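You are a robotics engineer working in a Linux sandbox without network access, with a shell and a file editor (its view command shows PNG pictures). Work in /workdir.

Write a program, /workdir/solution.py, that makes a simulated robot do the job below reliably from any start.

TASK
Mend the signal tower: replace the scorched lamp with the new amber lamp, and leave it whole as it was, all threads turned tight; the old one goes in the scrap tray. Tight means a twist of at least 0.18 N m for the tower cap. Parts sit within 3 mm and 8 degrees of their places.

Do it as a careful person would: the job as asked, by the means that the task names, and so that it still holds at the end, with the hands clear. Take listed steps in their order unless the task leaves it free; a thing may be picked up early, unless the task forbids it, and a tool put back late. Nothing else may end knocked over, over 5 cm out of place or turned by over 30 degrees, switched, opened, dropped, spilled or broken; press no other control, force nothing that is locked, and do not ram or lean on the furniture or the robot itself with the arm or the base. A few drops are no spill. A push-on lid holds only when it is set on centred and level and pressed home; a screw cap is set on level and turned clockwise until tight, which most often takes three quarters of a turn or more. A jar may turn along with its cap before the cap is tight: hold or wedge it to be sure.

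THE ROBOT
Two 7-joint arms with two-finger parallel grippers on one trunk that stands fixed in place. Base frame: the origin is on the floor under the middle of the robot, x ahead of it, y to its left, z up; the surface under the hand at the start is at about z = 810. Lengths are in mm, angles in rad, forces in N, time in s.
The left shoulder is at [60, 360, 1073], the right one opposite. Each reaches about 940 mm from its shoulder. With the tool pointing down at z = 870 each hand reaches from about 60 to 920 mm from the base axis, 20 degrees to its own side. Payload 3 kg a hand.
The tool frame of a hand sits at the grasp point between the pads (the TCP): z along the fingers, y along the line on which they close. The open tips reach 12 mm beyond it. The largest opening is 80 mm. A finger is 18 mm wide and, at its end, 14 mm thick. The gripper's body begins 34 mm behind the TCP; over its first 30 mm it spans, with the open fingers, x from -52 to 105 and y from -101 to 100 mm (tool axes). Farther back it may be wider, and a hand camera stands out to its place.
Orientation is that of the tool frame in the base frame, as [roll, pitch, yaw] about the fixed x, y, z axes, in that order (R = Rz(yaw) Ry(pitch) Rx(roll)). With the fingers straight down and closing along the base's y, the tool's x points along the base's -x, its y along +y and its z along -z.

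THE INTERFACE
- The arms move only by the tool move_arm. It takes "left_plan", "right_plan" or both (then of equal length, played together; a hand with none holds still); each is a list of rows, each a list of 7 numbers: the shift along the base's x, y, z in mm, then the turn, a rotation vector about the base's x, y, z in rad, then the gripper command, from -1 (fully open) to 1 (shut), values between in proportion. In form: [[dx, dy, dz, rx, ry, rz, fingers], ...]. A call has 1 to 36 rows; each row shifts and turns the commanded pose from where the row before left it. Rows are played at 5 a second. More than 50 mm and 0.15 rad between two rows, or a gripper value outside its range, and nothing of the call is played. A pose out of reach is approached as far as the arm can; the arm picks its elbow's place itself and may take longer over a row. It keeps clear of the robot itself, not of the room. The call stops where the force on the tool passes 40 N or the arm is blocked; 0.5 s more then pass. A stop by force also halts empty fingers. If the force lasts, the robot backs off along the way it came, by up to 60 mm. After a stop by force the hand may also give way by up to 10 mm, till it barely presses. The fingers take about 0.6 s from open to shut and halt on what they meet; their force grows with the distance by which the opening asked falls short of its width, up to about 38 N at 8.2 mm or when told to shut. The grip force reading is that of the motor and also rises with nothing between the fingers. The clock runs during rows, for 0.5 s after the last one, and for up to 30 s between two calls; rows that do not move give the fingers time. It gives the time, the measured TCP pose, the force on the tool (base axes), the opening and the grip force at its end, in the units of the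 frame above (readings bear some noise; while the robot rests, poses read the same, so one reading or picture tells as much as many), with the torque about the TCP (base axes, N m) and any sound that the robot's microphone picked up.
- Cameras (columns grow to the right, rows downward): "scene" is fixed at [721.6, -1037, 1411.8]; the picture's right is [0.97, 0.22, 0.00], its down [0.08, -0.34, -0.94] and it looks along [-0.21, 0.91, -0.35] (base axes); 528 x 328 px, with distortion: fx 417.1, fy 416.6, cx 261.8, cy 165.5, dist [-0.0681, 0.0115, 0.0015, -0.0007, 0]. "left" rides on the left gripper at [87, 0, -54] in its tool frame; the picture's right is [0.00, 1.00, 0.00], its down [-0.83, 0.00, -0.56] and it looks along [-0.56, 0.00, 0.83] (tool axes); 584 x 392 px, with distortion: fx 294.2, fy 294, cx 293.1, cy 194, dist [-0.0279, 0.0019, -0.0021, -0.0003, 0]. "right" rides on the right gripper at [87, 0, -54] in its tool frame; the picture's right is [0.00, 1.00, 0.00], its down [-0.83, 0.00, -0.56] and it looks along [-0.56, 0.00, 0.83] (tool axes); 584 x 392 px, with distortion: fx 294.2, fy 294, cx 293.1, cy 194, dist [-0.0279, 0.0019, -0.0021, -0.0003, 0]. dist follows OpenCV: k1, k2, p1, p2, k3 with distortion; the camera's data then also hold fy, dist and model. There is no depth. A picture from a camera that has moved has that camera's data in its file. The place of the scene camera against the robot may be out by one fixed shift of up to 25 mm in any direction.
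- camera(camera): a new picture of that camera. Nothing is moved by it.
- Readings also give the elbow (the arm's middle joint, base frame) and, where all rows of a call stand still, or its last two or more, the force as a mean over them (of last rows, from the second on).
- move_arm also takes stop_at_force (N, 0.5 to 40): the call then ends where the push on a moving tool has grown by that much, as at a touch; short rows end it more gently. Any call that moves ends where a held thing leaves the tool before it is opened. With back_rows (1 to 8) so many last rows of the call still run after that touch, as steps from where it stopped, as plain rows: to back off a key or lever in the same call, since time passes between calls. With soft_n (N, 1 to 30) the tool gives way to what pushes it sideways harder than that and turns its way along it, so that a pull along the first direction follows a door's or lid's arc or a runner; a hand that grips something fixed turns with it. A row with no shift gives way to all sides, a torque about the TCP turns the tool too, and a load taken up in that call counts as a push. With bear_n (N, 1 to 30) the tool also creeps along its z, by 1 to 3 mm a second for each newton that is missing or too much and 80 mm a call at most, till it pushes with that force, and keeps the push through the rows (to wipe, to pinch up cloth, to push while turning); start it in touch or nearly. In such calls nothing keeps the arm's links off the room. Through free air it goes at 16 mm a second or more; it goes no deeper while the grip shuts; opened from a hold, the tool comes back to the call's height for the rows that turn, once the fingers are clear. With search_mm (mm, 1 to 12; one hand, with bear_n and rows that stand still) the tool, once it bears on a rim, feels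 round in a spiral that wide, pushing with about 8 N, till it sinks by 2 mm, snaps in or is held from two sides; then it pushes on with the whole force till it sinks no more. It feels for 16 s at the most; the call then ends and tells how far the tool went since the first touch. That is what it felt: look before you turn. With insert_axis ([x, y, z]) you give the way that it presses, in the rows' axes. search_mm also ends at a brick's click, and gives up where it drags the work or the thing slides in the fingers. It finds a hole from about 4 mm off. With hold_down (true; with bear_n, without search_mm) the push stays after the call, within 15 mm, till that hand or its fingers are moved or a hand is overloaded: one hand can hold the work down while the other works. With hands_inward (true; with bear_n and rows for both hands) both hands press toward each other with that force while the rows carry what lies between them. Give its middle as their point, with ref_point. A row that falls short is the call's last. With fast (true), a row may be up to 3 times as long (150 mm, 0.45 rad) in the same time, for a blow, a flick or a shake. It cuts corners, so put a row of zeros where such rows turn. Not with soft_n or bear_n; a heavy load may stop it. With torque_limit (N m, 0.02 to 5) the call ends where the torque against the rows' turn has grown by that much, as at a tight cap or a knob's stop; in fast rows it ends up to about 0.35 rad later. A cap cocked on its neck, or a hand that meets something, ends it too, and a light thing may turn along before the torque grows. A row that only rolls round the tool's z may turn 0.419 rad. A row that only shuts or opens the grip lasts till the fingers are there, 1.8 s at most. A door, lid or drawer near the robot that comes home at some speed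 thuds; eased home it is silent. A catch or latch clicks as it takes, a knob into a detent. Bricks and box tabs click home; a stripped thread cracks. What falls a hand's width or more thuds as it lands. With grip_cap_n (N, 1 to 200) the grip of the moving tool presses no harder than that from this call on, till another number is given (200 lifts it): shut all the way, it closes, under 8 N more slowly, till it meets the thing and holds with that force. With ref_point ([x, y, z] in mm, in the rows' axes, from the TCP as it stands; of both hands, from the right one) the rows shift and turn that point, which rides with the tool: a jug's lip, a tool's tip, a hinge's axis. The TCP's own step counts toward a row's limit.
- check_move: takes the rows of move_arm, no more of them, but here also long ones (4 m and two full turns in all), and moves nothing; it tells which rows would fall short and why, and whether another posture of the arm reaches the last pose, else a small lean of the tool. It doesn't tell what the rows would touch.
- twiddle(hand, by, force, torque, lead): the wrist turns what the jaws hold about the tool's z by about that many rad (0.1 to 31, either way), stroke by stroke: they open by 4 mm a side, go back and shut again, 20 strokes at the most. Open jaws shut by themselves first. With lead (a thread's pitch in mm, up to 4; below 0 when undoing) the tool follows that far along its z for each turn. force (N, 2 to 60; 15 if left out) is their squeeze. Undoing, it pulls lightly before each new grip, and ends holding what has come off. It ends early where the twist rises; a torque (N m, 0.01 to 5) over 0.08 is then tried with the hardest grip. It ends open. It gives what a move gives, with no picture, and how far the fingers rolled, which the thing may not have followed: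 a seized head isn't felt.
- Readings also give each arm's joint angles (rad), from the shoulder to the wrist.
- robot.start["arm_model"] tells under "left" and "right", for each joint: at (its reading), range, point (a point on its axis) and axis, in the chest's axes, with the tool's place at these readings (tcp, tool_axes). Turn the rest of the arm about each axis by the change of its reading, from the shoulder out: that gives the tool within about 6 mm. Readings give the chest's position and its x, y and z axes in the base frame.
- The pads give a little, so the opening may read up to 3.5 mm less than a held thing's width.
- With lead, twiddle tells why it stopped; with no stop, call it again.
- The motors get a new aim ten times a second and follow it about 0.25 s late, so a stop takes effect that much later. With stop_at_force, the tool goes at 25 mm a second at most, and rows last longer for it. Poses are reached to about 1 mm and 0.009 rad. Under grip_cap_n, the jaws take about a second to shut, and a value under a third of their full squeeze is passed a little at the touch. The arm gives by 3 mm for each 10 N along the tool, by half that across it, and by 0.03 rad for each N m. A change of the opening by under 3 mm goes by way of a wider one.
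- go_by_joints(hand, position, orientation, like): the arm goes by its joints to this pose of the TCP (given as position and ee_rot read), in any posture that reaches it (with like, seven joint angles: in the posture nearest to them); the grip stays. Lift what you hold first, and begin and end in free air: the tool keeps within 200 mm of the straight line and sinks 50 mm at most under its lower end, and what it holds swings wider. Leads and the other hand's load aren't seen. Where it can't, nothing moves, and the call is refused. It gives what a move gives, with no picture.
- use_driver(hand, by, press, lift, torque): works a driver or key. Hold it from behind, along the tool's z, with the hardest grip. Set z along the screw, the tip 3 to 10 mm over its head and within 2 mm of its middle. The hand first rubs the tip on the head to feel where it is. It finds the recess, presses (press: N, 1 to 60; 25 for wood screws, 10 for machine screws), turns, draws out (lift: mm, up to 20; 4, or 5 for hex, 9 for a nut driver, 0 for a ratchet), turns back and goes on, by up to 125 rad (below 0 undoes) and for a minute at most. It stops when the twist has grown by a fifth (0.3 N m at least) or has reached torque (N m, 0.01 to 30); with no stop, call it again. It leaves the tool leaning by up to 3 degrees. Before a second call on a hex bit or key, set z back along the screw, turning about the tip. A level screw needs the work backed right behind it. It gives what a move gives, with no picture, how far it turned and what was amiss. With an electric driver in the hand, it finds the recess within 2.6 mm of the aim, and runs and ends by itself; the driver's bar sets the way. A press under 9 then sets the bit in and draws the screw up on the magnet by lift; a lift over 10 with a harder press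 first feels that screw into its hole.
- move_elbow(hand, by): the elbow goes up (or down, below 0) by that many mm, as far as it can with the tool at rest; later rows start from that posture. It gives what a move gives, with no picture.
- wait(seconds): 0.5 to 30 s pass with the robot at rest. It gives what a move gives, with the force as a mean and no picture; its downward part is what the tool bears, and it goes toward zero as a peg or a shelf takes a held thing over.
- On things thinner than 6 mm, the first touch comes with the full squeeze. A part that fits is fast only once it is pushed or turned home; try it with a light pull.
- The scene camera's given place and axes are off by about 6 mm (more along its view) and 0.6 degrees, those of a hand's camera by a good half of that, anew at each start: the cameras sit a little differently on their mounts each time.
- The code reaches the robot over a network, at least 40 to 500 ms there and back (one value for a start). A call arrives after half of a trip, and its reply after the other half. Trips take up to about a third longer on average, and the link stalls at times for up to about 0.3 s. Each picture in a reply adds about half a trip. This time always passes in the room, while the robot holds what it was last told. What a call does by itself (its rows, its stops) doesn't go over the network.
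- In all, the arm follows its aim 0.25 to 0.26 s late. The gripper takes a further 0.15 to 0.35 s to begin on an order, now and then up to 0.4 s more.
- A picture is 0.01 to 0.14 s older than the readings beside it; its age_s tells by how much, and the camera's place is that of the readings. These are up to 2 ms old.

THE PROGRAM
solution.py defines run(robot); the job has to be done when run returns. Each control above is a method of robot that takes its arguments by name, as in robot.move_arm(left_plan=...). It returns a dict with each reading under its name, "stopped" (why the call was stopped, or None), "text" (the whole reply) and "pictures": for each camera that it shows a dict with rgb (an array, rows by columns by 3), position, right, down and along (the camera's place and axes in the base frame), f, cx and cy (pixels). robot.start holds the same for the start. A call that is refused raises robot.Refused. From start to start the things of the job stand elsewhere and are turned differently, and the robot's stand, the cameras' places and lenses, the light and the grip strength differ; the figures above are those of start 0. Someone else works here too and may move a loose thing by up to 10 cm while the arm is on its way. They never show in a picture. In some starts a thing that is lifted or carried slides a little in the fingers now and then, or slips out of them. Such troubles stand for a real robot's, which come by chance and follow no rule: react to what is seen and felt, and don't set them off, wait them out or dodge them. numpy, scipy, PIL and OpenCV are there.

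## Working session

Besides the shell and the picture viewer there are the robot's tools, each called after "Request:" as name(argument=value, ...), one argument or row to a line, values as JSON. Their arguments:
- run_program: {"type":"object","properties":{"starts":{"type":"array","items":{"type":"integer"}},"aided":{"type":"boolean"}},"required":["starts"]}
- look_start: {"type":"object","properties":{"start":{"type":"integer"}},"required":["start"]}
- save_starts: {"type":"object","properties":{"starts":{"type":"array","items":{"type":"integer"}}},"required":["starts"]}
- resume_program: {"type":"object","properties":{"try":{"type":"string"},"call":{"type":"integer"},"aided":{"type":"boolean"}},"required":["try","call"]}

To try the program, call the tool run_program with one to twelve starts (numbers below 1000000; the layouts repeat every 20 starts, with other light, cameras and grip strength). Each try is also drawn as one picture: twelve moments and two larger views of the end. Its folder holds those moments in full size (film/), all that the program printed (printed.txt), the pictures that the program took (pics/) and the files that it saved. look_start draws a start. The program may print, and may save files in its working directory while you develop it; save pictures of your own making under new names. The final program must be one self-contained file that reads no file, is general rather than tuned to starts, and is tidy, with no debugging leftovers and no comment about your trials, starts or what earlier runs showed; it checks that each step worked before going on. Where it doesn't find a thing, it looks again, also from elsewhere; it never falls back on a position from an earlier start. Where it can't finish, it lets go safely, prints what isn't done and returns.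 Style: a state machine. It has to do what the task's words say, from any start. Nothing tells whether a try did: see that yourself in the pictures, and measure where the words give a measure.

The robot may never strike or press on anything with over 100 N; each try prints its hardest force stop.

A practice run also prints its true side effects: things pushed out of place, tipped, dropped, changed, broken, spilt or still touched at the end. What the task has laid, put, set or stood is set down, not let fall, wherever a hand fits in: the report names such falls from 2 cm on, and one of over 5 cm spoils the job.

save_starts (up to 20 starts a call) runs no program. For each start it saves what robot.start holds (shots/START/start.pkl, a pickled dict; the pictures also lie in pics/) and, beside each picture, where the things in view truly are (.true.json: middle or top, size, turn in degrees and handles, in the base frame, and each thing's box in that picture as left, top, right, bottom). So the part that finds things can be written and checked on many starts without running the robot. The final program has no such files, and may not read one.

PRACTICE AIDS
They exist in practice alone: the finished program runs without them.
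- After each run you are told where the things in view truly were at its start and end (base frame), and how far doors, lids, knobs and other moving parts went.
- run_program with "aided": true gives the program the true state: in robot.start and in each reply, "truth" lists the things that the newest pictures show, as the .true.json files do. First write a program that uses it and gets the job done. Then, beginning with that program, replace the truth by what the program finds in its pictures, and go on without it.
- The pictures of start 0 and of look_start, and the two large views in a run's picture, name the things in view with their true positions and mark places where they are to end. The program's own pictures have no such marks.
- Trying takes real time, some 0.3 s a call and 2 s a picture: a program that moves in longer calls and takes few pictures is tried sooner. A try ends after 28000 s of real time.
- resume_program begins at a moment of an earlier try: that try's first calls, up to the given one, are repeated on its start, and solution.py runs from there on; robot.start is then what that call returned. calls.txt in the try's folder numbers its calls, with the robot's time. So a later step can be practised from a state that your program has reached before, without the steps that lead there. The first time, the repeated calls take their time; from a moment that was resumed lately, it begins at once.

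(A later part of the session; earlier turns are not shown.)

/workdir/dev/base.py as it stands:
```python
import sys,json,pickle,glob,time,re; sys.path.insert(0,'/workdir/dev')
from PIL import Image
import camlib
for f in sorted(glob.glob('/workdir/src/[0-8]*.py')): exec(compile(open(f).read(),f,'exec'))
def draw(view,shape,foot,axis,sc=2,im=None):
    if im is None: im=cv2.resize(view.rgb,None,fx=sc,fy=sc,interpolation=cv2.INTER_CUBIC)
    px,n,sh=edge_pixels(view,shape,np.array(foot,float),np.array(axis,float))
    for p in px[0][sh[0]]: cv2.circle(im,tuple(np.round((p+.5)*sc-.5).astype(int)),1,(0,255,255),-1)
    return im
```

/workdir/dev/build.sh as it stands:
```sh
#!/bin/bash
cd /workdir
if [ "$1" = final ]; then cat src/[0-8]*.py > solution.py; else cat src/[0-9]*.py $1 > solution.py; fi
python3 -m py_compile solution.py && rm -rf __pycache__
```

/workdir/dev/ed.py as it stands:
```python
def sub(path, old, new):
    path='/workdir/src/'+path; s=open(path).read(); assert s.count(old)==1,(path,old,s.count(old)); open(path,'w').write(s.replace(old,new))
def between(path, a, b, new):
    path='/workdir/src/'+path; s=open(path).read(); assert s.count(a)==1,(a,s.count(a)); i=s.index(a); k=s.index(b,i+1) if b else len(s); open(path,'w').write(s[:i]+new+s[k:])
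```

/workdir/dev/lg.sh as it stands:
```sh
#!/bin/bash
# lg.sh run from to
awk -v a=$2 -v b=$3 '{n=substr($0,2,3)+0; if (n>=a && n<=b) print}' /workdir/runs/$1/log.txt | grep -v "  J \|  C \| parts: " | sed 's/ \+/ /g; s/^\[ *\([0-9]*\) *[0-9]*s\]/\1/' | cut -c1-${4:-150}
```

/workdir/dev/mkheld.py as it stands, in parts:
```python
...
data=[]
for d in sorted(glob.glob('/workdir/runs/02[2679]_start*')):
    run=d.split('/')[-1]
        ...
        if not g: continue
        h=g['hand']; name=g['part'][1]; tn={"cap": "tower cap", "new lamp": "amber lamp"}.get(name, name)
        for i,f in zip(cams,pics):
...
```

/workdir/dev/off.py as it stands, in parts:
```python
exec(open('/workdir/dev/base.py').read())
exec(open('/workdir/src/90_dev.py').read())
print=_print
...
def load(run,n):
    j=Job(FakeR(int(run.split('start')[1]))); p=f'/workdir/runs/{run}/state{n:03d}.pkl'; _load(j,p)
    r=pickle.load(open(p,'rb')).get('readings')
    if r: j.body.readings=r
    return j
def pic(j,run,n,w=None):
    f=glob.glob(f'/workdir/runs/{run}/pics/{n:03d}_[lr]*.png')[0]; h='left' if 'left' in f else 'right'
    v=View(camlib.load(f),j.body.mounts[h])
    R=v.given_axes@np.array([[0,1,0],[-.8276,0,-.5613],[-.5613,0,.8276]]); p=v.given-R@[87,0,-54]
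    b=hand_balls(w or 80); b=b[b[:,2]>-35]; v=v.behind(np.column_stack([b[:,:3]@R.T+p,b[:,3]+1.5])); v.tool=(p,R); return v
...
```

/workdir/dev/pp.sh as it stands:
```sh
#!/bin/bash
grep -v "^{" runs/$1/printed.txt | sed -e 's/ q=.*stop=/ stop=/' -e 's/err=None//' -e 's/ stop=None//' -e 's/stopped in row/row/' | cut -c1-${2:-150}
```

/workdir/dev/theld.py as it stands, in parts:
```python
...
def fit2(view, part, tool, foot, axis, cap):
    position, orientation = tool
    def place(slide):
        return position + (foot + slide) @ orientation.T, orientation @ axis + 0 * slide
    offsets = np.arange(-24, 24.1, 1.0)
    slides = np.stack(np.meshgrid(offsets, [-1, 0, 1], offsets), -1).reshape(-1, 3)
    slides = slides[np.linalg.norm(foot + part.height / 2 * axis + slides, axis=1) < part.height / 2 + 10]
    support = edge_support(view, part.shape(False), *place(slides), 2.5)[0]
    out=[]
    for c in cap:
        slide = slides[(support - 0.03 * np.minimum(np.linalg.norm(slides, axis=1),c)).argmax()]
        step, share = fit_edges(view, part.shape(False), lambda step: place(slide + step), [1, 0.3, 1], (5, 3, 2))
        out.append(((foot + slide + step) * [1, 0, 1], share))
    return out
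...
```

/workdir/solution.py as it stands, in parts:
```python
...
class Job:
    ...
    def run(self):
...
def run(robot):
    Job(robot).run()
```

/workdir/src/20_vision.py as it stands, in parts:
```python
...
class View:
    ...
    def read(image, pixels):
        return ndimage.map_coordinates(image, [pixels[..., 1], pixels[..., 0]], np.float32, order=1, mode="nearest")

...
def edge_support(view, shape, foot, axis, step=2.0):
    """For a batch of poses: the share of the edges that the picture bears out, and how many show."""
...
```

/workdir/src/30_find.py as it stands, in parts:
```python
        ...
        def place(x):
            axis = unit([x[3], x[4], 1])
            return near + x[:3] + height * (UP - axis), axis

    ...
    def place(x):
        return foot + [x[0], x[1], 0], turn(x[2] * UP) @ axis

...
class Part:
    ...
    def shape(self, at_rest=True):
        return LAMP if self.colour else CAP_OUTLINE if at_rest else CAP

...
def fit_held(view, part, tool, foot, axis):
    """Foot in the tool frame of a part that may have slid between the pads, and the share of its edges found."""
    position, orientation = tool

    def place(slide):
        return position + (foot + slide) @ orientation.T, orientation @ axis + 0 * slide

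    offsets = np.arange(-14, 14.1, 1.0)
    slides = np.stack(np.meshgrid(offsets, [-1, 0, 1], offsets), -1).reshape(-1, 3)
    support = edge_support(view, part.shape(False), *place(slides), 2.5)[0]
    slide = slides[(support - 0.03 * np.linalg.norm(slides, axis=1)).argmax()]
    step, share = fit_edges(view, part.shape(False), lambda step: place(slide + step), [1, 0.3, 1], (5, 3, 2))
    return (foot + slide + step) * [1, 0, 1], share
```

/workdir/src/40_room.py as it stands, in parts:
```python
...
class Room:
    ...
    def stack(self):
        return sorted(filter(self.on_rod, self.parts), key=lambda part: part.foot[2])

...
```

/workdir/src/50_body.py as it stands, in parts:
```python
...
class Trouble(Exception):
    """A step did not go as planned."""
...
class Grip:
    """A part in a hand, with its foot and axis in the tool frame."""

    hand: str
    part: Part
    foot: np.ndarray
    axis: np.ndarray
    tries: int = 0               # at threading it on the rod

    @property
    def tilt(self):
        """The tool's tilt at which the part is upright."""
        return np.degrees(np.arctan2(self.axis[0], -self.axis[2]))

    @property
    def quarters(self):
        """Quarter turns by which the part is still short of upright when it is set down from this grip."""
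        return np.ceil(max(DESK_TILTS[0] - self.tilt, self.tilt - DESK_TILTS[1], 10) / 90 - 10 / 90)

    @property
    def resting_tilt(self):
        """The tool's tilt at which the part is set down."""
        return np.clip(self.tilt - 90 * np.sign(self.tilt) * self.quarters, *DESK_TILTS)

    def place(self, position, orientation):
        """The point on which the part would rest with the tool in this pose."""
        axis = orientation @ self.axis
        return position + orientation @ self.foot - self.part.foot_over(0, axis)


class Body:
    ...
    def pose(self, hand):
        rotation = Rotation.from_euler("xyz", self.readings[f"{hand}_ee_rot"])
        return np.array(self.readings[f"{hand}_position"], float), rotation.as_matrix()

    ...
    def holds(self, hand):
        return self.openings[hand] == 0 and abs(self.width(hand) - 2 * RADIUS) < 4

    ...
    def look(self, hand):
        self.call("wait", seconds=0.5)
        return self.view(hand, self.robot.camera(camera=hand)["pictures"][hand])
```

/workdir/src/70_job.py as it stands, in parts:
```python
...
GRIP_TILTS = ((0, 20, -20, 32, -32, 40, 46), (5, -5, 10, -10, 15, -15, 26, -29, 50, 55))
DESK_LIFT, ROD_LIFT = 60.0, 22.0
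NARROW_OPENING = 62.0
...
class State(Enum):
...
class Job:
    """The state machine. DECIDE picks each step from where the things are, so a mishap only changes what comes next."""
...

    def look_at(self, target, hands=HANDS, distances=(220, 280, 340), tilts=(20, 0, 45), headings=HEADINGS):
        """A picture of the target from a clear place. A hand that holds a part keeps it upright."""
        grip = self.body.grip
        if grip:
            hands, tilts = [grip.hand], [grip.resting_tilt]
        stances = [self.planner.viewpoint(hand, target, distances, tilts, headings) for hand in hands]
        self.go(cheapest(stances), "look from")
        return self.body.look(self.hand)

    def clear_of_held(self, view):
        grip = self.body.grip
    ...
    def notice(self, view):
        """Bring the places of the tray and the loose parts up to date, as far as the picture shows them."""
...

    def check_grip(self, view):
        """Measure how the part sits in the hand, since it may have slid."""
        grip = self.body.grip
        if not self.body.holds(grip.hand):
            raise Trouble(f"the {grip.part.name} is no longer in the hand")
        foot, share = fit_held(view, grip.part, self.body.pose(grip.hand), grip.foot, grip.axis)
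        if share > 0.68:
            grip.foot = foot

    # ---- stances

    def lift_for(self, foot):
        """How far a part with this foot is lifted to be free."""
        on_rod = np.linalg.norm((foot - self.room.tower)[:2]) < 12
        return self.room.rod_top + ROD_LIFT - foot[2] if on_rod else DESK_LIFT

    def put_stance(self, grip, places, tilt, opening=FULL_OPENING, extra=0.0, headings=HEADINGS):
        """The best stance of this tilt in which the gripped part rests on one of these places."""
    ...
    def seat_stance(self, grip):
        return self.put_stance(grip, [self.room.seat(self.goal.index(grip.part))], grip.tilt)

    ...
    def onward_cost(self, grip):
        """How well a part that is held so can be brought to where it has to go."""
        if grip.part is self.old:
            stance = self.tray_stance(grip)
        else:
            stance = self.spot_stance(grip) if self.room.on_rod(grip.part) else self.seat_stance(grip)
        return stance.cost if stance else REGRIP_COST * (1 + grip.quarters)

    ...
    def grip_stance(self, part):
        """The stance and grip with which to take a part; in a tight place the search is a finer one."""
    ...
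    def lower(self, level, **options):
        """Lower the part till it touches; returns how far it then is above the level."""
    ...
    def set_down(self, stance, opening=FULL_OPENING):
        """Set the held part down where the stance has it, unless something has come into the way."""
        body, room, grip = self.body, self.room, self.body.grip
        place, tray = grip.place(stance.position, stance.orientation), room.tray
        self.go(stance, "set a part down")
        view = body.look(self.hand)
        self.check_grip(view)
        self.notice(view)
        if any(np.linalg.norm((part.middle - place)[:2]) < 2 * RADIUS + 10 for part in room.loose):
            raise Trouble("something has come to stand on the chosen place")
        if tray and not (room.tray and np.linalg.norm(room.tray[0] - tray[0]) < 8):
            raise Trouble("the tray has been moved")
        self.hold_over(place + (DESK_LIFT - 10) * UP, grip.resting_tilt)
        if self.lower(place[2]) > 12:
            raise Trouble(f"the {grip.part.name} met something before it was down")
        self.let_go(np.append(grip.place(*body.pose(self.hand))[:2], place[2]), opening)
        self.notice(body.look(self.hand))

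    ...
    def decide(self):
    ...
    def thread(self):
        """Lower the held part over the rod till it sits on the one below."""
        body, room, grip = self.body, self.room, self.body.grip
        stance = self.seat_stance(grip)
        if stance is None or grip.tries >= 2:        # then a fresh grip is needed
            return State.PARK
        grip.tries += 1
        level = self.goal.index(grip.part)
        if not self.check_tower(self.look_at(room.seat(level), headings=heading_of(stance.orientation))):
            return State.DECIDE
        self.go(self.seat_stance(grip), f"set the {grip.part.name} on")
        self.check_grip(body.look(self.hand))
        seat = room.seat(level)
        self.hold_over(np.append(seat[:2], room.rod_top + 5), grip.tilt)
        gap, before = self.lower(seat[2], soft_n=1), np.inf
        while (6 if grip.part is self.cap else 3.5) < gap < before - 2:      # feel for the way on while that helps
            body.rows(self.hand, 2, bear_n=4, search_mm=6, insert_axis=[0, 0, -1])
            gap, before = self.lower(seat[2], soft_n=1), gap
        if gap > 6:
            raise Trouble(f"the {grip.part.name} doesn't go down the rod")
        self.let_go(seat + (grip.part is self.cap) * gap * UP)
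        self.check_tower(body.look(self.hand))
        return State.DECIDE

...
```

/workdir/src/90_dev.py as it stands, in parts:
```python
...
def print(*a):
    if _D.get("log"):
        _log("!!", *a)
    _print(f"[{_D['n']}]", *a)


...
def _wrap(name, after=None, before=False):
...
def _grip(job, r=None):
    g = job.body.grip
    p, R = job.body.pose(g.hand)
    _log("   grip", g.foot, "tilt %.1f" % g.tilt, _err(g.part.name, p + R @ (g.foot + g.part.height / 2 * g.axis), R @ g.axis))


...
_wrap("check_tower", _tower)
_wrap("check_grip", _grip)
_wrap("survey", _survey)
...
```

```bash
cd /workdir; python3 - <<'E'
exec(open('/workdir/dev/ed.py').read())
sub('30_find.py','''    offsets = np.arange(-14, 14.1, 1.0)
    slides = np.stack(np.meshgrid(offsets, [-1, 0, 1], offsets), -1).reshape(-1, 3)
    support = edge_support(view, part.shape(False), *place(slides), 2.5)[0]
    slide = slides[(support - 0.03 * np.linalg.norm(slides, axis=1)).argmax()]
''','''    offsets = np.arange(-24, 24.1, 1.0)
    slides = np.stack(np.meshgrid(offsets, [-1, 0, 1], offsets), -1).reshape(-1, 3)
    slides = slides[np.linalg.norm(foot + part.height / 2 * axis + slides, axis=1) < part.height / 2 + 10]
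    support = edge_support(view, part.shape(False), *place(slides), 2.5)[0]
    slide = slides[(support - 0.03 * np.minimum(np.linalg.norm(slides, axis=1), 7)).argmax()]
''')
sub('50_body.py','''    tries: int = 0               # at threading it on the rod

''','''    tries: int = 0               # at threading it on the rod
    bumps: int = 0               # early touches while it was being set down

    @property
    def by_its_end(self):
        """Whether the part has slid so far that it could swivel at a touch."""
        return np.linalg.norm(self.foot + self.part.height / 2 * self.axis) > 15

''')
f='70_job.py'
sub(f,'DESK_LIFT, ROD_LIFT = 60.0, 22.0','DESK_LIFT, ROD_LIFT = 60.0, 34.0     # enough for a part that slides on the way')
sub(f,'''    def look_at(self, target,''','''    def look(self):
        """A picture from the working hand. How a part sits in that hand is measured anew, since it may have slid."""
        body, grip = self.body, self.body.grip
        view = body.look(self.hand)
        if grip:
            if not body.holds(grip.hand):
                raise Trouble(f"the {grip.part.name} is no longer in the hand")
            foot, share = fit_held(view, grip.part, body.pose(grip.hand), grip.foot, grip.axis)
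            if share > 0.68:
                grip.foot = foot
        return view

    def look_at(self, target,''')
sub(f,'''        return self.body.look(self.hand)

    def clear_of_held''','''        return self.look()

    def clear_of_held''')
between(f,'    def check_grip(self, view):','    # ---- stances','')
sub(f,'''        view = body.look(self.hand)
        self.check_grip(view)
        self.notice(view)
''','''        self.notice(self.look())
''')
sub(f,'''        if self.lower(place[2]) > 12:
            raise''','''        if self.lower(place[2]) > 12 + 10 * grip.bumps:      # if it keeps touching early, it hangs lower than thought
            grip.bumps += 1
            raise''')
sub(f,'''        self.check_grip(body.look(self.hand))
''','''        self.look()
        if grip.by_its_end:
            return State.PARK
''')
s=open('/workdir/src/70_job.py').read()
a,b=s.split('    def look_at(self, target,')
open('/workdir/src/70_job.py','w').write(a+'    def look_at(self, target,'+b.replace('body.look(self.hand)','self.look()'))
sub('90_dev.py','_wrap("check_grip", _grip)','_wrap("look", lambda job, r: job.body.grip and _grip(job))')
E
grep -n "look()\|body.look\|check_grip" src/70_job.py; grep -n -B3 -A3 "# ---- stances" src/70_job.py; cat > dev/t101.py <<'E'
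exec(open('/workdir/dev/off.py').read())
j=load('029_start101',int(sorted(glob.glob('/workdir/runs/029_start101/state*'))[0][-7:-4]))
t=np.radians(46); axis=np.array([np.sin(t),0,-np.cos(t)]); foot=-27*axis
for n in (183,186,192,196,199,209,220):
    v=pic(j,'028_start101',n,49); t0=time.time(); f,s=fit_held(v,j.new,v.tool,foot,axis)
    print(n,f+21.5*axis,round(s,2),'%.1f s'%(time.time()-t0))
    if s>0.68: foot=f
E
timeout 300 python3 dev/t101.py; cat dev/tg.py | head -40; ls dev
```

```text
106:        view = body.look(self.hand)
122:        return self.look()
308:        self.notice(self.look())
318:        self.notice(self.look())
338:        foot, share = fit_standing(self.look(), stack_shape(LAMP_COUNT, True), room.tower, [5, 5, 0])
368:        if not self.check_tower(self.look()):
412:        foot = find_tower([*self.views[-2:], self.body.look("scene")])
522:        view = self.look()
567:        self.look()
579:        self.check_tower(self.look())
164-            stack[-1].foot, stack[-1].axis = room.seat(len(believed)), UP
165-        return stack is believed
166-
167:    # ---- stances
168-
169-    def lift_for(self, foot):
170-        """How far a part with this foot is lifted to be free."""
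183 [-16.1   0.   14.2] 0.89 5.0 s
186 [-15.9   0.   18.9] 0.33 2.6 s
192 [-14.1   0.   18. ] 0.27 2.3 s
196 [-14.1   0.   18.1] 0.28 1.7 s
199 [-14.1   0.   17.9] 0.3 1.7 s
209 [-14.1   0.   17.7] 0.24 2.9 s
220 [-14.8   0.   18.3] 0.28 2.0 s
exec(open('/workdir/dev/tf.py').read().split("if __name__")[0])
def samples(runs):
  for run in runs:
    j=load(run,int(sorted(glob.glob(f'/workdir/runs/{run}/state*.pkl'))[0][-7:-4])); room=j.room
    P={'amber lamp':j.new,'red lamp':j.goal[3],'tower cap':j.cap,'scorched lamp':j.old}
    for i,n,h,last,T,seen in cases(run):
        if h=='scene' or 'blue lamp' not in T: continue
        j.body.readings=last; v0=None
        tw=np.array(T['blue lamp']['centre'])-[0,0,21.5]
        for name,part in P.items():
            if name not in seen or T[name]['centre'][2]>845: continue
            c=np.array(T[name]['centre'])
            if v0 is None: v0=j.body.view(h,camlib.load(glob.glob(f'/workdir/runs/{run}/pics/{n:03d}_[lr]*.png')[0]))
            balls=[bar(tw-60*UP,tw+76*UP,28)]+[np.append(T[o]['centre'],33)[None] for o in P if o!=name and o in T and T[o]['centre'][2]>845]
            v=v0.behind(np.vstack(balls)); foot=c-part.height/2*UP
            if T[name]['tilt']<10 and v.shows_whole(part.shape(),foot,UP): yield run,n,name,part,v,foot
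if __name__=='__main__':
    tot=0; crops=[]
    for run,n,name,part,v,foot in samples(sys.argv[1:]):
        tot+=1; f,a,s=fit_part(v,part,foot,UP)
        if s<0.75 or a[2]<0.9:
            raw=edge_support(v,part.shape(),foot,UP)[0][0]
            print(len(crops),run,n,name,'s %.2f raw %.2f'%(s,raw),'flip' if a[2]<0 else '', 'nocolour' if not part.has_colour_at(v,foot,UP) else '','d%.0f'%np.linalg.norm(foot-v.eye),flush=True)
            u=v.project(foot+part.height/2*UP); crops.append(cv2.resize(cv2.getRectSubPix(v.rgb,(90,90),tuple(u)),(180,180)))
            cv2.putText(crops[-1],str(len(crops)-1),(3,16),0,.55,(0,255,0),2)
    print('of',tot)
    while len(crops)%8 or not crops: crops.append(np.zeros((180,180,3),np.uint8))
    Image.fromarray(np.vstack([np.hstack(crops[i:i+8]) for i in range(0,len(crops),8)])).save('/workdir/pics/tg.png')
base.py
build.sh
camlib.py
crop.png
crop.py
desk.png
e1.py
e10.py
e11.py
e12.py
e13.py
e2.py
e3.py
e4.py
e5.py
e6.py
e7.py
e8.py
e9.py
ed.py
ends.pkl
f1.py
f2.py
fake.py
held.pkl
held0.res
held1.res
held_data.py
lg.sh
lib0.py
low.pkl
m.png
m_left0.png
m_left1.png
m_right0.png
m_right1.png
m_scene0.png
m_scene1.png
mkheld.py
mont.py
moved.py
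o.png
off.py
p1.py
pp.sh
probe.py
slides.py
summ.py
t.py
t101.py
t2.py
t3.py
t4.py
t5.py
t59.py
tf.py
tg.py
th.py
theld.py
tmap.py
```

```bash
cd /workdir; cat > dev/tlift.py <<'E'
exec(open('/workdir/dev/off.py').read())
runs={}
for d in sorted(glob.glob('/workdir/runs/02[2679]_start*')):
    if 'END mended True' in open(d+'/printed.txt').read(): runs[int(d.split('start')[1])%20]=d
for lay in sorted(runs)[int(sys.argv[1])::2]:
    d=runs[lay]; run=d.split('/')[-1]; out=[]; seen=set()
    for n in sorted(int(f[-7:-4]) for f in glob.glob(d+'/state*.pkl')):
        j=load(run,n); s=Job.decide.__closure__[[c.cell_contents.__name__ if callable(c.cell_contents) else '' for c in Job.decide.__closure__].index('decide')].cell_contents(j)
        if s is State.TAKE and j.subject.name in ('red lamp','new lamp') and j.subject.name not in seen:
            seen.add(j.subject.name); st,g=j.grip_stance(j.subject); out.append(f"take {j.subject.name[:3]} "+(f"{st.cost:.1f}+{j.onward_cost(g):.1f}" if st else "NONE"))
        if s is State.THREAD:
            c=[]
            for ROD_LIFT in (22.0,34.0):
                st=j.seat_stance(j.body.grip); c.append(f"{st.cost:.1f}" if st else "NONE")
            out.append(f"{j.body.grip.part.name[:3]} "+'>'.join(c))
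    print(lay,run,j.room.tower[:2].round(),'; '.join(out),flush=True)
E
(timeout 560 python3 dev/tlift.py 0 & timeout 560 python3 dev/tlift.py 1; wait) 2>&1 | sort -n
```

```text
0 027_start60 [579.  80.] take red 0.5+0.2; take new 0.6+0.5; new 0.5>0.5; red 0.3>0.3; red 0.4>0.4; cap 0.2>0.2
1 029_start101 [729.  30.] take red 0.4+0.4; take new 0.8+0.5; new 0.5>0.5; red 0.4>0.3; cap 0.2>0.2
2 027_start62 [729.  30.] take red 0.4+0.4; take new 0.4+0.5; new 0.5>0.5; red 0.4>0.4; cap 0.2>0.2
3 027_start63 [628. 131.] take red 0.5+0.2; take new 0.5+0.5; new 0.5>0.5; red 0.4>0.4; cap 0.2>0.2
4 026_start44 [679. -20.] take red 0.5+0.2; take new 0.8+0.6; new 0.5>0.5; red 0.4>0.4; cap 0.3>0.3
5 026_start45 [627.  79.] take red 0.5+0.2; take new 1.8+4.0; new NONE>NONE; new 0.5>0.5; red 0.4>0.4; cap 0.2>0.2
6 026_start46 [727.  28.] take red 0.4+0.4; take new 1.8+4.0; new NONE>NONE; new 0.5>0.5; new 0.4>0.4; red 0.4>0.4; cap 0.2>0.2
7 026_start47 [629.  79.] take red 0.4+0.3; take new 0.3+0.5; new 0.5>0.5; red 0.3>0.3; cap 0.2>0.2
8 029_start108 [630. -21.] take red 0.5+0.2; take new 0.5+0.5; new 0.5>0.5; red 0.4>0.4; cap 0.2>0.2
9 022_start49 [629. -21.] take red 0.5+0.2; take new 0.4+0.5; new 0.5>0.5; red 0.4>0.4; cap 0.2>0.2; cap 0.2>0.2
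10 027_start50 [630. -71.] take red 0.5+0.2; take new 0.4+0.5; new 0.5>0.5; red 0.3>0.3; cap 0.2>0.2
11 027_start51 [630. -20.] take red 0.5+0.2; take new 0.5+0.5; new 0.5>0.5; red 0.4>0.4; cap 0.2>0.2
12 027_start52 [678.  29.] take red 0.5+0.2; take new 1.3+0.7; new 0.7>0.7; red 0.4>0.4; cap 0.3>0.3; cap NONE>NONE; cap 0.5>0.5
13 026_start53 [581. 129.] take red 0.5+0.2; take new 0.6+0.5; new 0.5>0.5; red 0.3>0.3; cap 0.2>0.2
14 027_start54 [578. 131.] take red 0.5+0.3; take new 0.6+0.5; new 0.4>0.4; red 0.4>0.4; cap 0.2>0.2
15 027_start55 [529.  30.] take red 0.5+0.2; take new 0.4+0.5; new 0.5>0.5; red 0.4>0.4; cap 0.2>0.2
16 027_start56 [678.  81.] take red 0.5+0.2; take new 0.4+0.5; new 0.5>0.5; red 0.5>0.5; cap 0.2>0.2
17 026_start57 [630.  80.] take red 0.5+0.2; take new 0.4+0.5; new 0.5>0.5; red 0.4>0.4; cap 0.3>0.3
18 027_start58 [629. -20.] take red 0.5+0.2; take new 0.3+0.5; new 0.5>0.5; red 0.4>0.4; cap 0.2>0.2
19 022_start39 [680. -70.] take red 0.4+0.2; take new 0.5+0.5; new 0.5>0.5; red 0.3>0.3; cap 0.2>0.2
```

```bash
cd /workdir; grep -n "TAKE\|THREAD\|go take" runs/029_start101/log.txt | cut -c1-90; ls runs/029_start101/state* | tr '\n' ' '; N=$(grep "THREAD" runs/029_start101/log.txt | head -1 | cut -c2-4 | tr -d ' '); cat > dev/e14.py <<E

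RESUME=("029_start101",$N)
def _experiment(job):
    job.body.readings = job.body.robot._r.start
    job.run()
E
dev/build.sh dev/e14.py; tail -5 solution.py
```

```text
116:[ 98  495s] TAKE red lamp
117:[ 98  504s]   go take the red lamp left h-20 t46 cost 0.39
144:[120  572s] TAKE scorched lamp
145:[120  582s]   go take the scorched lamp left h40 t46 cost 0.49
172:[141  652s] TAKE new lamp
173:[141  658s]   go take the new lamp left h-60 t46 cost 0.76
186:[153  691s] THREAD 
205:[167  747s] TAKE red lamp
206:[167  757s]   go take the red lamp left h50 t46 cost 0.40
217:[177  790s] THREAD 
233:[189  830s] TAKE cap
234:[189  838s]   go take the cap left h10 t20 cost 0.75
243:[197  860s] THREAD 
runs/029_start101/state031.pkl runs/029_start101/state085.pkl runs/029_start101/state098.pkl runs/029_start101/state109.pkl runs/029_start101/state120.pkl runs/029_start101/state127.pkl runs/029_start101/state141.pkl runs/029_start101/state153.pkl runs/029_start101/state167.pkl runs/029_start101/state177.pkl runs/029_start101/state189.pkl runs/029_start101/state197.pkl runs/029_start101/state210.pkl runs/029_start101/state261.pkl 
RESUME=("029_start101",153)
def _experiment(job):
    job.body.readings = job.body.robot._r.start
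    job.run()
```

Request:
resume_program(
  try="028_start101",
  call=151,
  aided=true,
)

```text
start 101: the program ran to its end; ended at 757 s after 144 calls; force stops 0; side effects: none; picture: runs/036_start101/film.png
truly, at the start (base frame, mm): blue lamp middle [730.0, 30.0, 916.0], turned -90.0 degrees; green lamp middle [730.0, 30.0, 954.0], turned -90.0 degrees; amber lamp middle [790.0, 134.0, 831.0], turned -175.0 degrees; red lamp middle [730.0, 30.0, 1030.0], turned -90.0 degrees; tower cap middle [730.0, 30.0, 1059.0], turned -90.0 degrees; scorched lamp middle [730.0, 30.0, 992.0], turned -90.0 degrees; scrap tray top [750.0, -200.0, 814.0], turned -93.0 degrees; near computer button middle [908.0, 158.0, 1048.0], slid to -0.0 (shut 0.0, open 2.0); near mouse middle [968.0, 187.0, 1137.0], turned -128.0 degrees
truly, at the end (base frame, mm): blue lamp middle [729.0, 30.0, 916.0], turned -93.0 degrees; green lamp middle [729.0, 30.0, 954.0], turned -93.0 degrees; amber lamp middle [729.0, 30.0, 992.0], turned 142.0 degrees; red lamp middle [729.0, 30.0, 1030.0], turned -44.0 degrees; tower cap middle [729.0, 30.0, 1059.0], turned 25.0 degrees; scorched lamp middle [741.0, -200.0, 835.0], turned -150.0 degrees; scrap tray top [750.0, -200.0, 814.0], turned -93.0 degrees
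truly, parts that move: near computer button slides from 0 (shut) to 2 (open) mm: -0 at the start, -0 to -0 on the way, -0 at the end; stabiliser button slides from 0 (shut) to 2 (open) mm: -0 at the start, -0 to -0 on the way, -0 at the end
[176] TAKE: the red lamp didn't come up with the hand
[297] Mended, with the cap tight at 0.36 N m.
[297] END mended True troubles 1 t real 495
```

Request:
resume_program(
  try="028_start101",
  call=154,
  aided=true,
)

```text
start 101: the program ran to its end; ended at 854 s after 185 calls; force stops 0; side effects: none; picture: runs/037_start101/film.png
truly, at the start (base frame, mm): blue lamp middle [730.0, 30.0, 916.0], turned -90.0 degrees; green lamp middle [730.0, 30.0, 954.0], turned -90.0 degrees; amber lamp middle [790.0, 134.0, 831.0], turned -175.0 degrees; red lamp middle [730.0, 30.0, 1030.0], turned -90.0 degrees; tower cap middle [730.0, 30.0, 1059.0], turned -90.0 degrees; scorched lamp middle [730.0, 30.0, 992.0], turned -90.0 degrees; scrap tray top [750.0, -200.0, 814.0], turned -93.0 degrees; near computer button middle [908.0, 158.0, 1048.0], slid to -0.0 (shut 0.0, open 2.0); near mouse middle [968.0, 187.0, 1137.0], turned -128.0 degrees
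truly, at the end (base frame, mm): blue lamp middle [730.0, 31.0, 916.0], turned -91.0 degrees; green lamp middle [730.0, 31.0, 954.0], turned -91.0 degrees; amber lamp middle [730.0, 31.0, 992.0], turned -66.0 degrees; red lamp middle [730.0, 31.0, 1030.0], turned -38.0 degrees; tower cap middle [730.0, 31.0, 1059.0], turned 26.0 degrees; scorched lamp middle [741.0, -200.0, 835.0], turned -150.0 degrees; scrap tray top [750.0, -200.0, 814.0], turned -93.0 degrees
truly, parts that move: near computer button slides from 0 (shut) to 2 (open) mm: -0 at the start, -0 to -0 on the way, -0 at the end; stabiliser button slides from 0 (shut) to 2 (open) mm: -0 at the start, -0 to -0 on the way, -0 at the end
[162] THREAD: the new lamp was stopped in the air
[174] THREAD: the new lamp was stopped in the air
[183] PARK: the new lamp met something before it was down
[193] PARK: the new lamp met something before it was down
[338] Mended, with the cap tight at 0.33 N m.
[338] END mended True troubles 4 t real 587
```

```bash
cd /workdir; dev/build.sh final; dev/lg.sh 036_start101 153 200 170; echo ======; dev/lg.sh 037_start101 175 235 170
```

```text
153 THREAD 
153 go look from left h-80 t46 cost 0.98
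156 grip [-19. -0. 17.] tilt 46.0 err [-0.1 1. 1.4] tilt 0.3/0 held:0.91
156 tower [730. 30.7 895.7] [0. 0.7 0.2] standing:0.92 standing:0.39
156 go set the new lamp on left h-100 t46 cost 0.55
160 grip [-19.1 -0. 17.1] tilt 46.0 err [0.4 0.8 1.7] tilt 0.1/0 held:0.92
161 M l 2 [ -0.4 -0.1 -28.9] r0.00 -> [729.7, 29.7, 1094.8] F [-0.6, 0.2, 0.0] Mz 0.02 w 49.4 stop_a=6.0 
162 M l 35 [ 0. 0. -102.4] r0.00 -> [729.7, 29.5, 997.8] F [-0.5, 0.4, 0.9] Mz 0.0 w 49.4 stop_a=3.0 soft_n=1 in row 35 (left hand): the force on the tool changed by as m
162 gap 0.4
163 M l 1 [0. 0. 0.] r0.00 -> [729.7, 29.5, 997.8] F [0.1, -0.5, 0.5] Mz -0.02 w 79.8 
164 M l 6 [ 0. 0. 126.5] r0.00 -> [729.6, 30.0, 1124.2] F [-0.2, 0.2, -0.3] Mz 0.01 w 79.8 stop_a=6.0 
166 tower [730.1 30.7 895.7] [0.1 0.7 0.2] standing:0.97 standing:0.28
166 TAKE red lamp
166 go take the red lamp left h50 t46 cost 0.40
173 M l 1 [-0.1 1.2 0. ] r0.00 -> [608.3, -71.3, 897.5] F [-0.1, -1.0, 0.2] Mz -0.03 w 79.8 stop_a=6.0 
174 M l 3 [ 0.1 -0.5 -59.8] r0.00 -> [607.8, -71.5, 837.9] F [0.2, -0.2, 0.7] Mz 0.0 w 79.8 stop_a=6.0 
175 M l 1 [0. 0. 0.] r0.00 -> [608.3, -71.7, 838.2] F [0.0, -0.1, 0.2] Mz 0.0 w 48.5 
176 M l 3 [ 0. 0. 60.] r0.00 -> [608.0, -71.6, 888.3] F [-0.6, -0.4, -0.8] Mz -0.01 w 0.0 stop_a=6.0 in row 3 (left hand): the held thing left the tool; the commanded pos
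176 !! TAKE: the red lamp didn't come up with the hand
176 RECOVER 
177 M l 1 [0. 0. 0.] r0.00 -> [608.1, -71.8, 888.3] F [-0.7, -0.1, 0.0] Mz 0.01 w 62.5 
178 M l 3 [ 0. 0. 20.4] r0.00 -> [608.1, -71.5, 908.8] F [0.4, 0.3, -0.3] Mz 0.02 w 62.5 soft_n=2 stop_a=9.0 
179 M l 1 [0. 0. 0.] r0.00 -> [608.1, -71.5, 908.7] F [0.0, 0.4, 0.3] Mz 0.0 w 79.9 
179 go look from left h40 t50 cost 0.93
182 tower [729.7 29.5 895.7] [-0.3 -0.5 0.2] standing:0.87 standing:0.50 standing:0.51
182 TAKE red lamp
182 go take the red lamp left h50 t46 cost 0.29
186 M l 1 [0.7 0.4 0. ] r0.01 -> [597.9, -71.6, 897.9] F [0.0, 0.1, 0.2] Mz 0.01 w 79.9 stop_a=6.0 
187 M l 3 [ -0.1 0.3 -60.2] r0.00 -> [599.4, -70.6, 837.1] F [-0.5, 0.0, -0.2] Mz -0.02 w 79.9 stop_a=6.0 
188 M l 1 [-1.6 -0.7 0.6] r0.01 -> [596.6, -71.3, 838.0] F [-0.2, 0.3, 0.4] Mz -0.01 w 79.9 
189 M l 1 [ 1.2 0. -0.3] r0.01 -> [597.8, -71.3, 838.0] F [0.2, 0.3, 0.6] Mz 0.0 w 79.9 
190 M l 1 [0. 0. 0.] r0.00 -> [597.7, -71.2, 838.0] F [0.0, 0.4, 0.2] Mz 0.02 w 48.8 
191 M l 3 [ 0. 0. 60.] r0.00 -> [598.1, -72.2, 898.4] F [0.8, 0.0, -0.1] Mz 0.02 w 48.8 stop_a=6.0 
191 THREAD 
191 go look from left h40 t46 cost 0.80
194 grip [-19.2 -0. 18.7] tilt 46.1 err [-0.3 0.2 0.9] tilt 0.1/0 held:0.94
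194 tower [729.7 29.6 895.7] [-0.3 -0.4 0.2] standing:0.86 standing:0.51
194 go set the red lamp on left h40 t46 cost 0.35
197 grip [-19.2 0. 18.7] tilt 46.1 err [-0.3 0.5 1.5] tilt 0.1/0 held:0.94
198 M l 2 [ 1. 1.1 -28.7] r0.00 -> [730.4, 31.0, 1096.0] F [-0.2, 0.6, -0.4] Mz 0.02 w 48.6 stop_a=6.0 
199 M l 1 [-0.8 -1.5 0.1] r0.00 -> [729.6, 28.9, 1096.7] F [0.6, -0.7, -0.8] Mz 0.01 w 48.6 
200 M l 22 [ 0. 0. -64.9] r0.00 -> [729.8, 28.9, 1083.3] F [0.2, 0.9, -0.4] Mz -0.04 w 48.6 stop_a=3.0 soft_n=1 in row 6 (left hand): the force on the tool changed by as 
200 gap 46.6
======
175 M l 4 [ 0. 0. 29.6] r0.00 -> [730.2, 30.7, 1136.0] F [0.1, 0.2, -0.2] Mz 0.01 w 47.8 soft_n=2 stop_a=9.0 
175 go look from left h-80 t46 cost 0.96
178 grip [-19.2 -0. 19.1] tilt 46.0 err [ 3.4 -10.4 14.2] tilt 0.2/50 held:0.28
178 tower [730. 30.6 895.7] [0. 0.6 0.2] standing:0.91 standing:0.39
178 THREAD 
178 PARK 
178 go set a part down left h-50 t46 cost 0.47
181 grip [-19.2 -0. 19.1] tilt 46.0 err [ 8.4 -7.8 14.4] tilt 0.2/49 held:0.25
182 M l 1 [ -0.4 -0.2 -10.2] r0.00 -> [767.8, 196.2, 887.8] F [-0.1, 0.6, 0.0] Mz -0.05 w 47.7 stop_a=6.0 
183 M l 19 [ 0. 0. -54.9] r0.00 -> [767.6, 196.5, 863.2] F [0.7, 0.1, 0.8] Mz -0.01 w 47.8 stop_a=3.0 in row 10 (left hand): the force on the tool changed by as much as w
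183 gap 25.3
183 !! PARK: the new lamp met something before it was down
183 RECOVER 
184 M l 6 [ 0. 0. 45.5] r0.00 -> [766.8, 195.7, 908.3] F [0.4, 0.2, 0.1] Mz -0.01 w 47.8 soft_n=2 stop_a=9.0 
184 go look from left h-80 t46 cost 0.96
187 grip [-19.2 -0. 19.1] tilt 46.0 err [ 3.1 -10.7 15.2] tilt 0.2/49 held:0.29
187 tower [729.9 30.7 895.7] [-0.1 0.7 0.2] standing:0.93 standing:0.41
187 THREAD 
187 PARK 
187 go set a part down left h50 t46 cost 0.44
191 grip [-19.2 -0. 19.1] tilt 46.0 err [ 6.1 9.3 15.2] tilt 0.1/49 held:0.31
192 M l 1 [ -0.1 -0.3 -10. ] r0.00 -> [752.4, 255.1, 887.9] F [-0.1, -0.3, -0.8] Mz 0.02 w 47.8 stop_a=6.0 
193 M l 19 [ 0. 0. -55.] r0.00 -> [751.2, 255.5, 863.2] F [0.9, -0.3, 0.3] Mz 0.0 w 47.8 stop_a=3.0 in row 10 (left hand): the force on the tool changed by as much as was
193 gap 25.3
193 !! PARK: the new lamp met something before it was down
193 RECOVER 
194 M l 6 [ 0. 0. 45.5] r0.00 -> [751.5, 255.4, 908.5] F [-0.3, -1.2, -1.2] Mz 0.03 w 47.8 soft_n=2 stop_a=9.0 
194 go look from left h40 t46 cost 0.95
198 grip [-19.2 -0. 19.1] tilt 46.0 err [ 7.5 7.7 15.1] tilt 0.2/49 held:0.31
198 tower [729.9 30. 895.7] [-0.1 -0. 0.2] standing:0.89 standing:0.32
198 THREAD 
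198 PARK 
198 go set a part down left h80 t46 cost 0.32
202 grip [-19.2 -0. 19.1] tilt 46.0 err [ 0.7 10.5 15.9] tilt 0.2/46 held:0.35
203 M l 1 [ 0.3 0.6 -10.7] r0.00 -> [704.5, 292.6, 888.1] F [-0.6, 0.4, -0.1] Mz 0.0 w 47.7 stop_a=6.0 
204 M l 1 [-0.6 -0.9 -0.3] r0.01 -> [703.6, 291.4, 887.7] F [0.5, -0.2, -1.0] Mz -0.01 w 47.7 
205 M l 19 [ 0. 0. -54.8] r0.00 -> [704.2, 291.7, 863.4] F [0.0, 0.3, 0.0] Mz 0.02 w 47.7 stop_a=3.0 in row 10 (left hand): the force on the tool changed by as much as wa
205 gap 25.5
206 M l 1 [0. 0. 0.] r0.00 -> [704.0, 291.6, 862.7] F [-0.6, 0.1, 0.2] Mz 0.0 w 79.9 
207 M l 3 [ 0. 0. 60.] r0.00 -> [704.5, 291.1, 922.1] F [-0.1, 0.1, -1.0] Mz 0.01 w 79.9 stop_a=6.0 
209 TAKE new lamp
209 go take the new lamp left h70 t46 cost 0.37
213 M l 1 [-0. 0.3 0. ] r0.00 -> [698.8, 254.6, 897.5] F [-0.3, -0.2, -0.3] Mz 0.01 w 79.9 stop_a=6.0 
214 M l 3 [ -0. 0.3 -59.8] r0.00 -> [699.0, 254.2, 837.1] F [0.2, -0.9, 0.7] Mz 0.0 w 79.9 stop_a=6.0 
215 M l 1 [0. 0. 0.] r0.00 -> [699.1, 254.6, 837.9] F [-0.7, 0.2, 3.0] Mz 0.01 w 48.5 
216 M l 3 [ 0. 0. 60.] r0.00 -> [699.2, 254.0, 897.6] F [0.3, 0.5, -0.8] Mz -0.05 w 47.8 stop_a=6.0 
216 THREAD 
216 go look from left h40 t46 cost 0.81
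220 grip [-17.4 -0. 19.8] tilt 45.7 err [-0.4 -0.4 1. ] tilt 0.2/0 held:0.93
220 tower [729.9 30.2 895.7] [-0.1 0.2 0.2] standing:0.89 standing:0.31
220 go set the new lamp on left h40 t46 cost 0.42
224 grip [-17.4 -0. 20.2] tilt 45.7 err [ 0.1 -0.1 1.2] tilt 0.1/0 held:0.90
225 M l 2 [ 0.8 1.3 -28.4] r0.00 -> [728.9, 29.7, 1096.2] F [-0.5, -0.3, -0.3] Mz -0.03 w 47.8 stop_a=6.0 
226 M l 1 [-0.7 -1. -0.4] r0.00 -> [728.5, 28.7, 1096.0] F [0.1, -0.1, -0.6] Mz 0.0 w 47.8 
227 M l 35 [ 0. 0. -102.6] r0.00 -> [728.6, 28.7, 998.9] F [-1.3, 0.7, 1.0] Mz 0.05 w 47.8 stop_a=3.0 soft_n=1 in row 35 (left hand): the force on the tool changed by as 
227 gap 0.5
228 M l 1 [0. 0. 0.] r0.00 -> [728.5, 28.7, 998.9] F [-0.7, -0.9, 0.0] Mz -0.02 w 80.0 
229 M l 6 [ 0. 0. 126.5] r0.00 -> [728.4, 28.8, 1124.6] F [0.2, 0.2, 0.5] Mz 0.0 w 80.0 stop_a=6.0 
231 tower [730. 30.1 895.7] [0. 0.1 0.2] standing:0.97 standing:0.25
231 TAKE red lamp
231 go take the red lamp left h50 t46 cost 0.31
235 M l 1 [ 0.3 -0.2 0. ] r0.00 -> [607.9, -71.9, 897.9] F [0.4, -0.4, 0.0] Mz 0.0 w 80.0 stop_a=6.0 
```

```bash
cd /workdir; dev/build.sh dev/e14.py
```

```text
(no output)
```

Request:
resume_program(
  try="028_start101",
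  call=152,
  aided=true,
)

```text
start 101: the program ran to its end; ended at 738 s after 147 calls; force stops 0; side effects: none; picture: runs/038_start101/film.png
truly, at the start (base frame, mm): blue lamp middle [730.0, 30.0, 916.0], turned -90.0 degrees; green lamp middle [730.0, 30.0, 954.0], turned -90.0 degrees; amber lamp middle [790.0, 134.0, 831.0], turned -175.0 degrees; red lamp middle [730.0, 30.0, 1030.0], turned -90.0 degrees; tower cap middle [730.0, 30.0, 1059.0], turned -90.0 degrees; scorched lamp middle [730.0, 30.0, 992.0], turned -90.0 degrees; scrap tray top [750.0, -200.0, 814.0], turned -93.0 degrees; near computer button middle [908.0, 158.0, 1048.0], slid to -0.0 (shut 0.0, open 2.0); near mouse middle [968.0, 187.0, 1137.0], turned -128.0 degrees
truly, at the end (base frame, mm): blue lamp middle [730.0, 31.0, 916.0], turned -93.0 degrees; green lamp middle [730.0, 31.0, 954.0], turned -93.0 degrees; amber lamp middle [730.0, 30.0, 992.0], turned 149.0 degrees; red lamp middle [730.0, 30.0, 1030.0], turned -42.0 degrees; tower cap middle [729.0, 31.0, 1059.0], turned 4.0 degrees; scorched lamp middle [741.0, -200.0, 835.0], turned -150.0 degrees; scrap tray top [750.0, -200.0, 814.0], turned -93.0 degrees
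truly, parts that move: near computer button slides from 0 (shut) to 2 (open) mm: -0 at the start, -0 to -0 on the way, -0 at the end; stabiliser button slides from 0 (shut) to 2 (open) mm: -0 at the start, -0 to -0 on the way, -0 at the end
[300] Mended, with the cap tight at 0.35 N m.
[300] END mended True troubles 0 t real 489
```

```bash
cd /workdir; dev/build.sh final; dev/lg.sh 038_start101 153 195 170
```

```text
153 THREAD 
153 go look from left h-80 t46 cost 0.98
156 grip [-32.9 -0. 30.6] tilt 46.0 err [-0.1 1.4 1. ] tilt 0.1/0 held:0.91
156 tower [730.3 30.9 895.7] [0.3 0.9 0.2] standing:0.93 standing:0.40
156 go set the new lamp on left h-100 t46 cost 0.45
160 grip [-33. -0. 30.2] tilt 46.0 err [0. 0.7 1. ] tilt 0.1/0 held:0.91
160 PARK 
160 go set a part down left h-60 t46 cost 0.31
164 grip [-33. -0. 30.6] tilt 46.0 err [-0. 1.3 1.3] tilt 0.2/0 held:0.90
165 M l 1 [ 0. 0.6 -10.1] r0.00 -> [768.4, 195.7, 905.6] F [-0.6, 0.7, -0.3] Mz 0.01 w 48.3 stop_a=6.0 
166 M l 19 [ 0. 0. -54.7] r0.00 -> [769.2, 194.8, 856.1] F [0.6, 0.0, 0.5] Mz -0.02 w 48.3 stop_a=3.0 in row 19 (left hand): the force on the tool changed by as much as w
166 gap 0.3
167 M l 1 [0. 0. 0.] r0.00 -> [769.2, 194.8, 856.1] F [-0.2, 0.3, 0.0] Mz -0.03 w 79.8 
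168 M l 3 [ 0. 0. 60.] r0.00 -> [768.3, 195.7, 916.2] F [0.8, 0.1, 0.3] Mz 0.0 w 79.8 stop_a=6.0 
170 TAKE new lamp
170 go take the new lamp left h-60 t46 cost 0.47
174 M l 1 [-0.1 0. 0. ] r0.01 -> [768.9, 195.9, 897.8] F [-0.4, -0.2, -1.6] Mz 0.01 w 79.8 stop_a=6.0 
175 M l 3 [ -0.1 -0.2 -60.1] r0.01 -> [768.6, 196.3, 837.7] F [0.3, -0.2, 0.4] Mz 0.0 w 79.8 stop_a=6.0 
176 M l 1 [0. 0. 0.] r0.00 -> [768.6, 196.2, 837.7] F [-0.3, -0.2, -0.9] Mz 0.0 w 49.0 
177 M l 3 [ 0. 0. 60.] r0.00 -> [769.1, 195.1, 897.7] F [-0.6, 0.5, -0.2] Mz 0.03 w 49.0 stop_a=6.0 
177 THREAD 
177 go look from left h-80 t46 cost 1.01
180 grip [-18.7 -0. 18.3] tilt 46.2 err [-1. 0.8 1.3] tilt 0.2/0 held:0.91
180 tower [729.9 30.8 895.7] [-0.1 0.8 0.2] standing:0.92 standing:0.35
180 go set the new lamp on left h-100 t46 cost 0.50
184 grip [-17.4 -0. 20. ] tilt 46.2 err [0.5 1.5 1. ] tilt 0.2/0 held:0.88
185 M l 2 [ 0.5 2.3 -28.3] r0.00 -> [730.1, 33.1, 1096.2] F [-0.6, -0.1, 0.0] Mz 0.0 w 48.1 stop_a=6.0 
186 M l 35 [ 0. 0. -102.9] r0.00 -> [730.8, 33.1, 998.7] F [-0.6, -0.3, 0.4] Mz -0.01 w 48.1 stop_a=3.0 soft_n=1 in row 35 (left hand): the force on the tool changed by a
186 gap 0.4
187 M l 1 [0. 0. 0.] r0.00 -> [730.8, 33.1, 998.7] F [0.1, 0.2, -0.4] Mz -0.01 w 80.0 
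188 M l 6 [ 0. 0. 126.5] r0.00 -> [731.1, 32.9, 1125.9] F [-0.5, -0.4, 0.1] Mz 0.04 w 80.0 stop_a=6.0 
190 tower [730.6 30.8 895.7] [0.6 0.8 0.2] standing:0.98 standing:0.22
190 TAKE red lamp
190 go take the red lamp left h50 t46 cost 0.40
```

```bash
cd /workdir; dev/build.sh final; awk 'length>120{print FILENAME": "FNR": "length}' solution.py; tail -4 solution.py; md5sum solution.py
```

```text
def run(robot):
    Job(robot).run()
30c66878ccde451aa1c4e682fdbef176  solution.py
```

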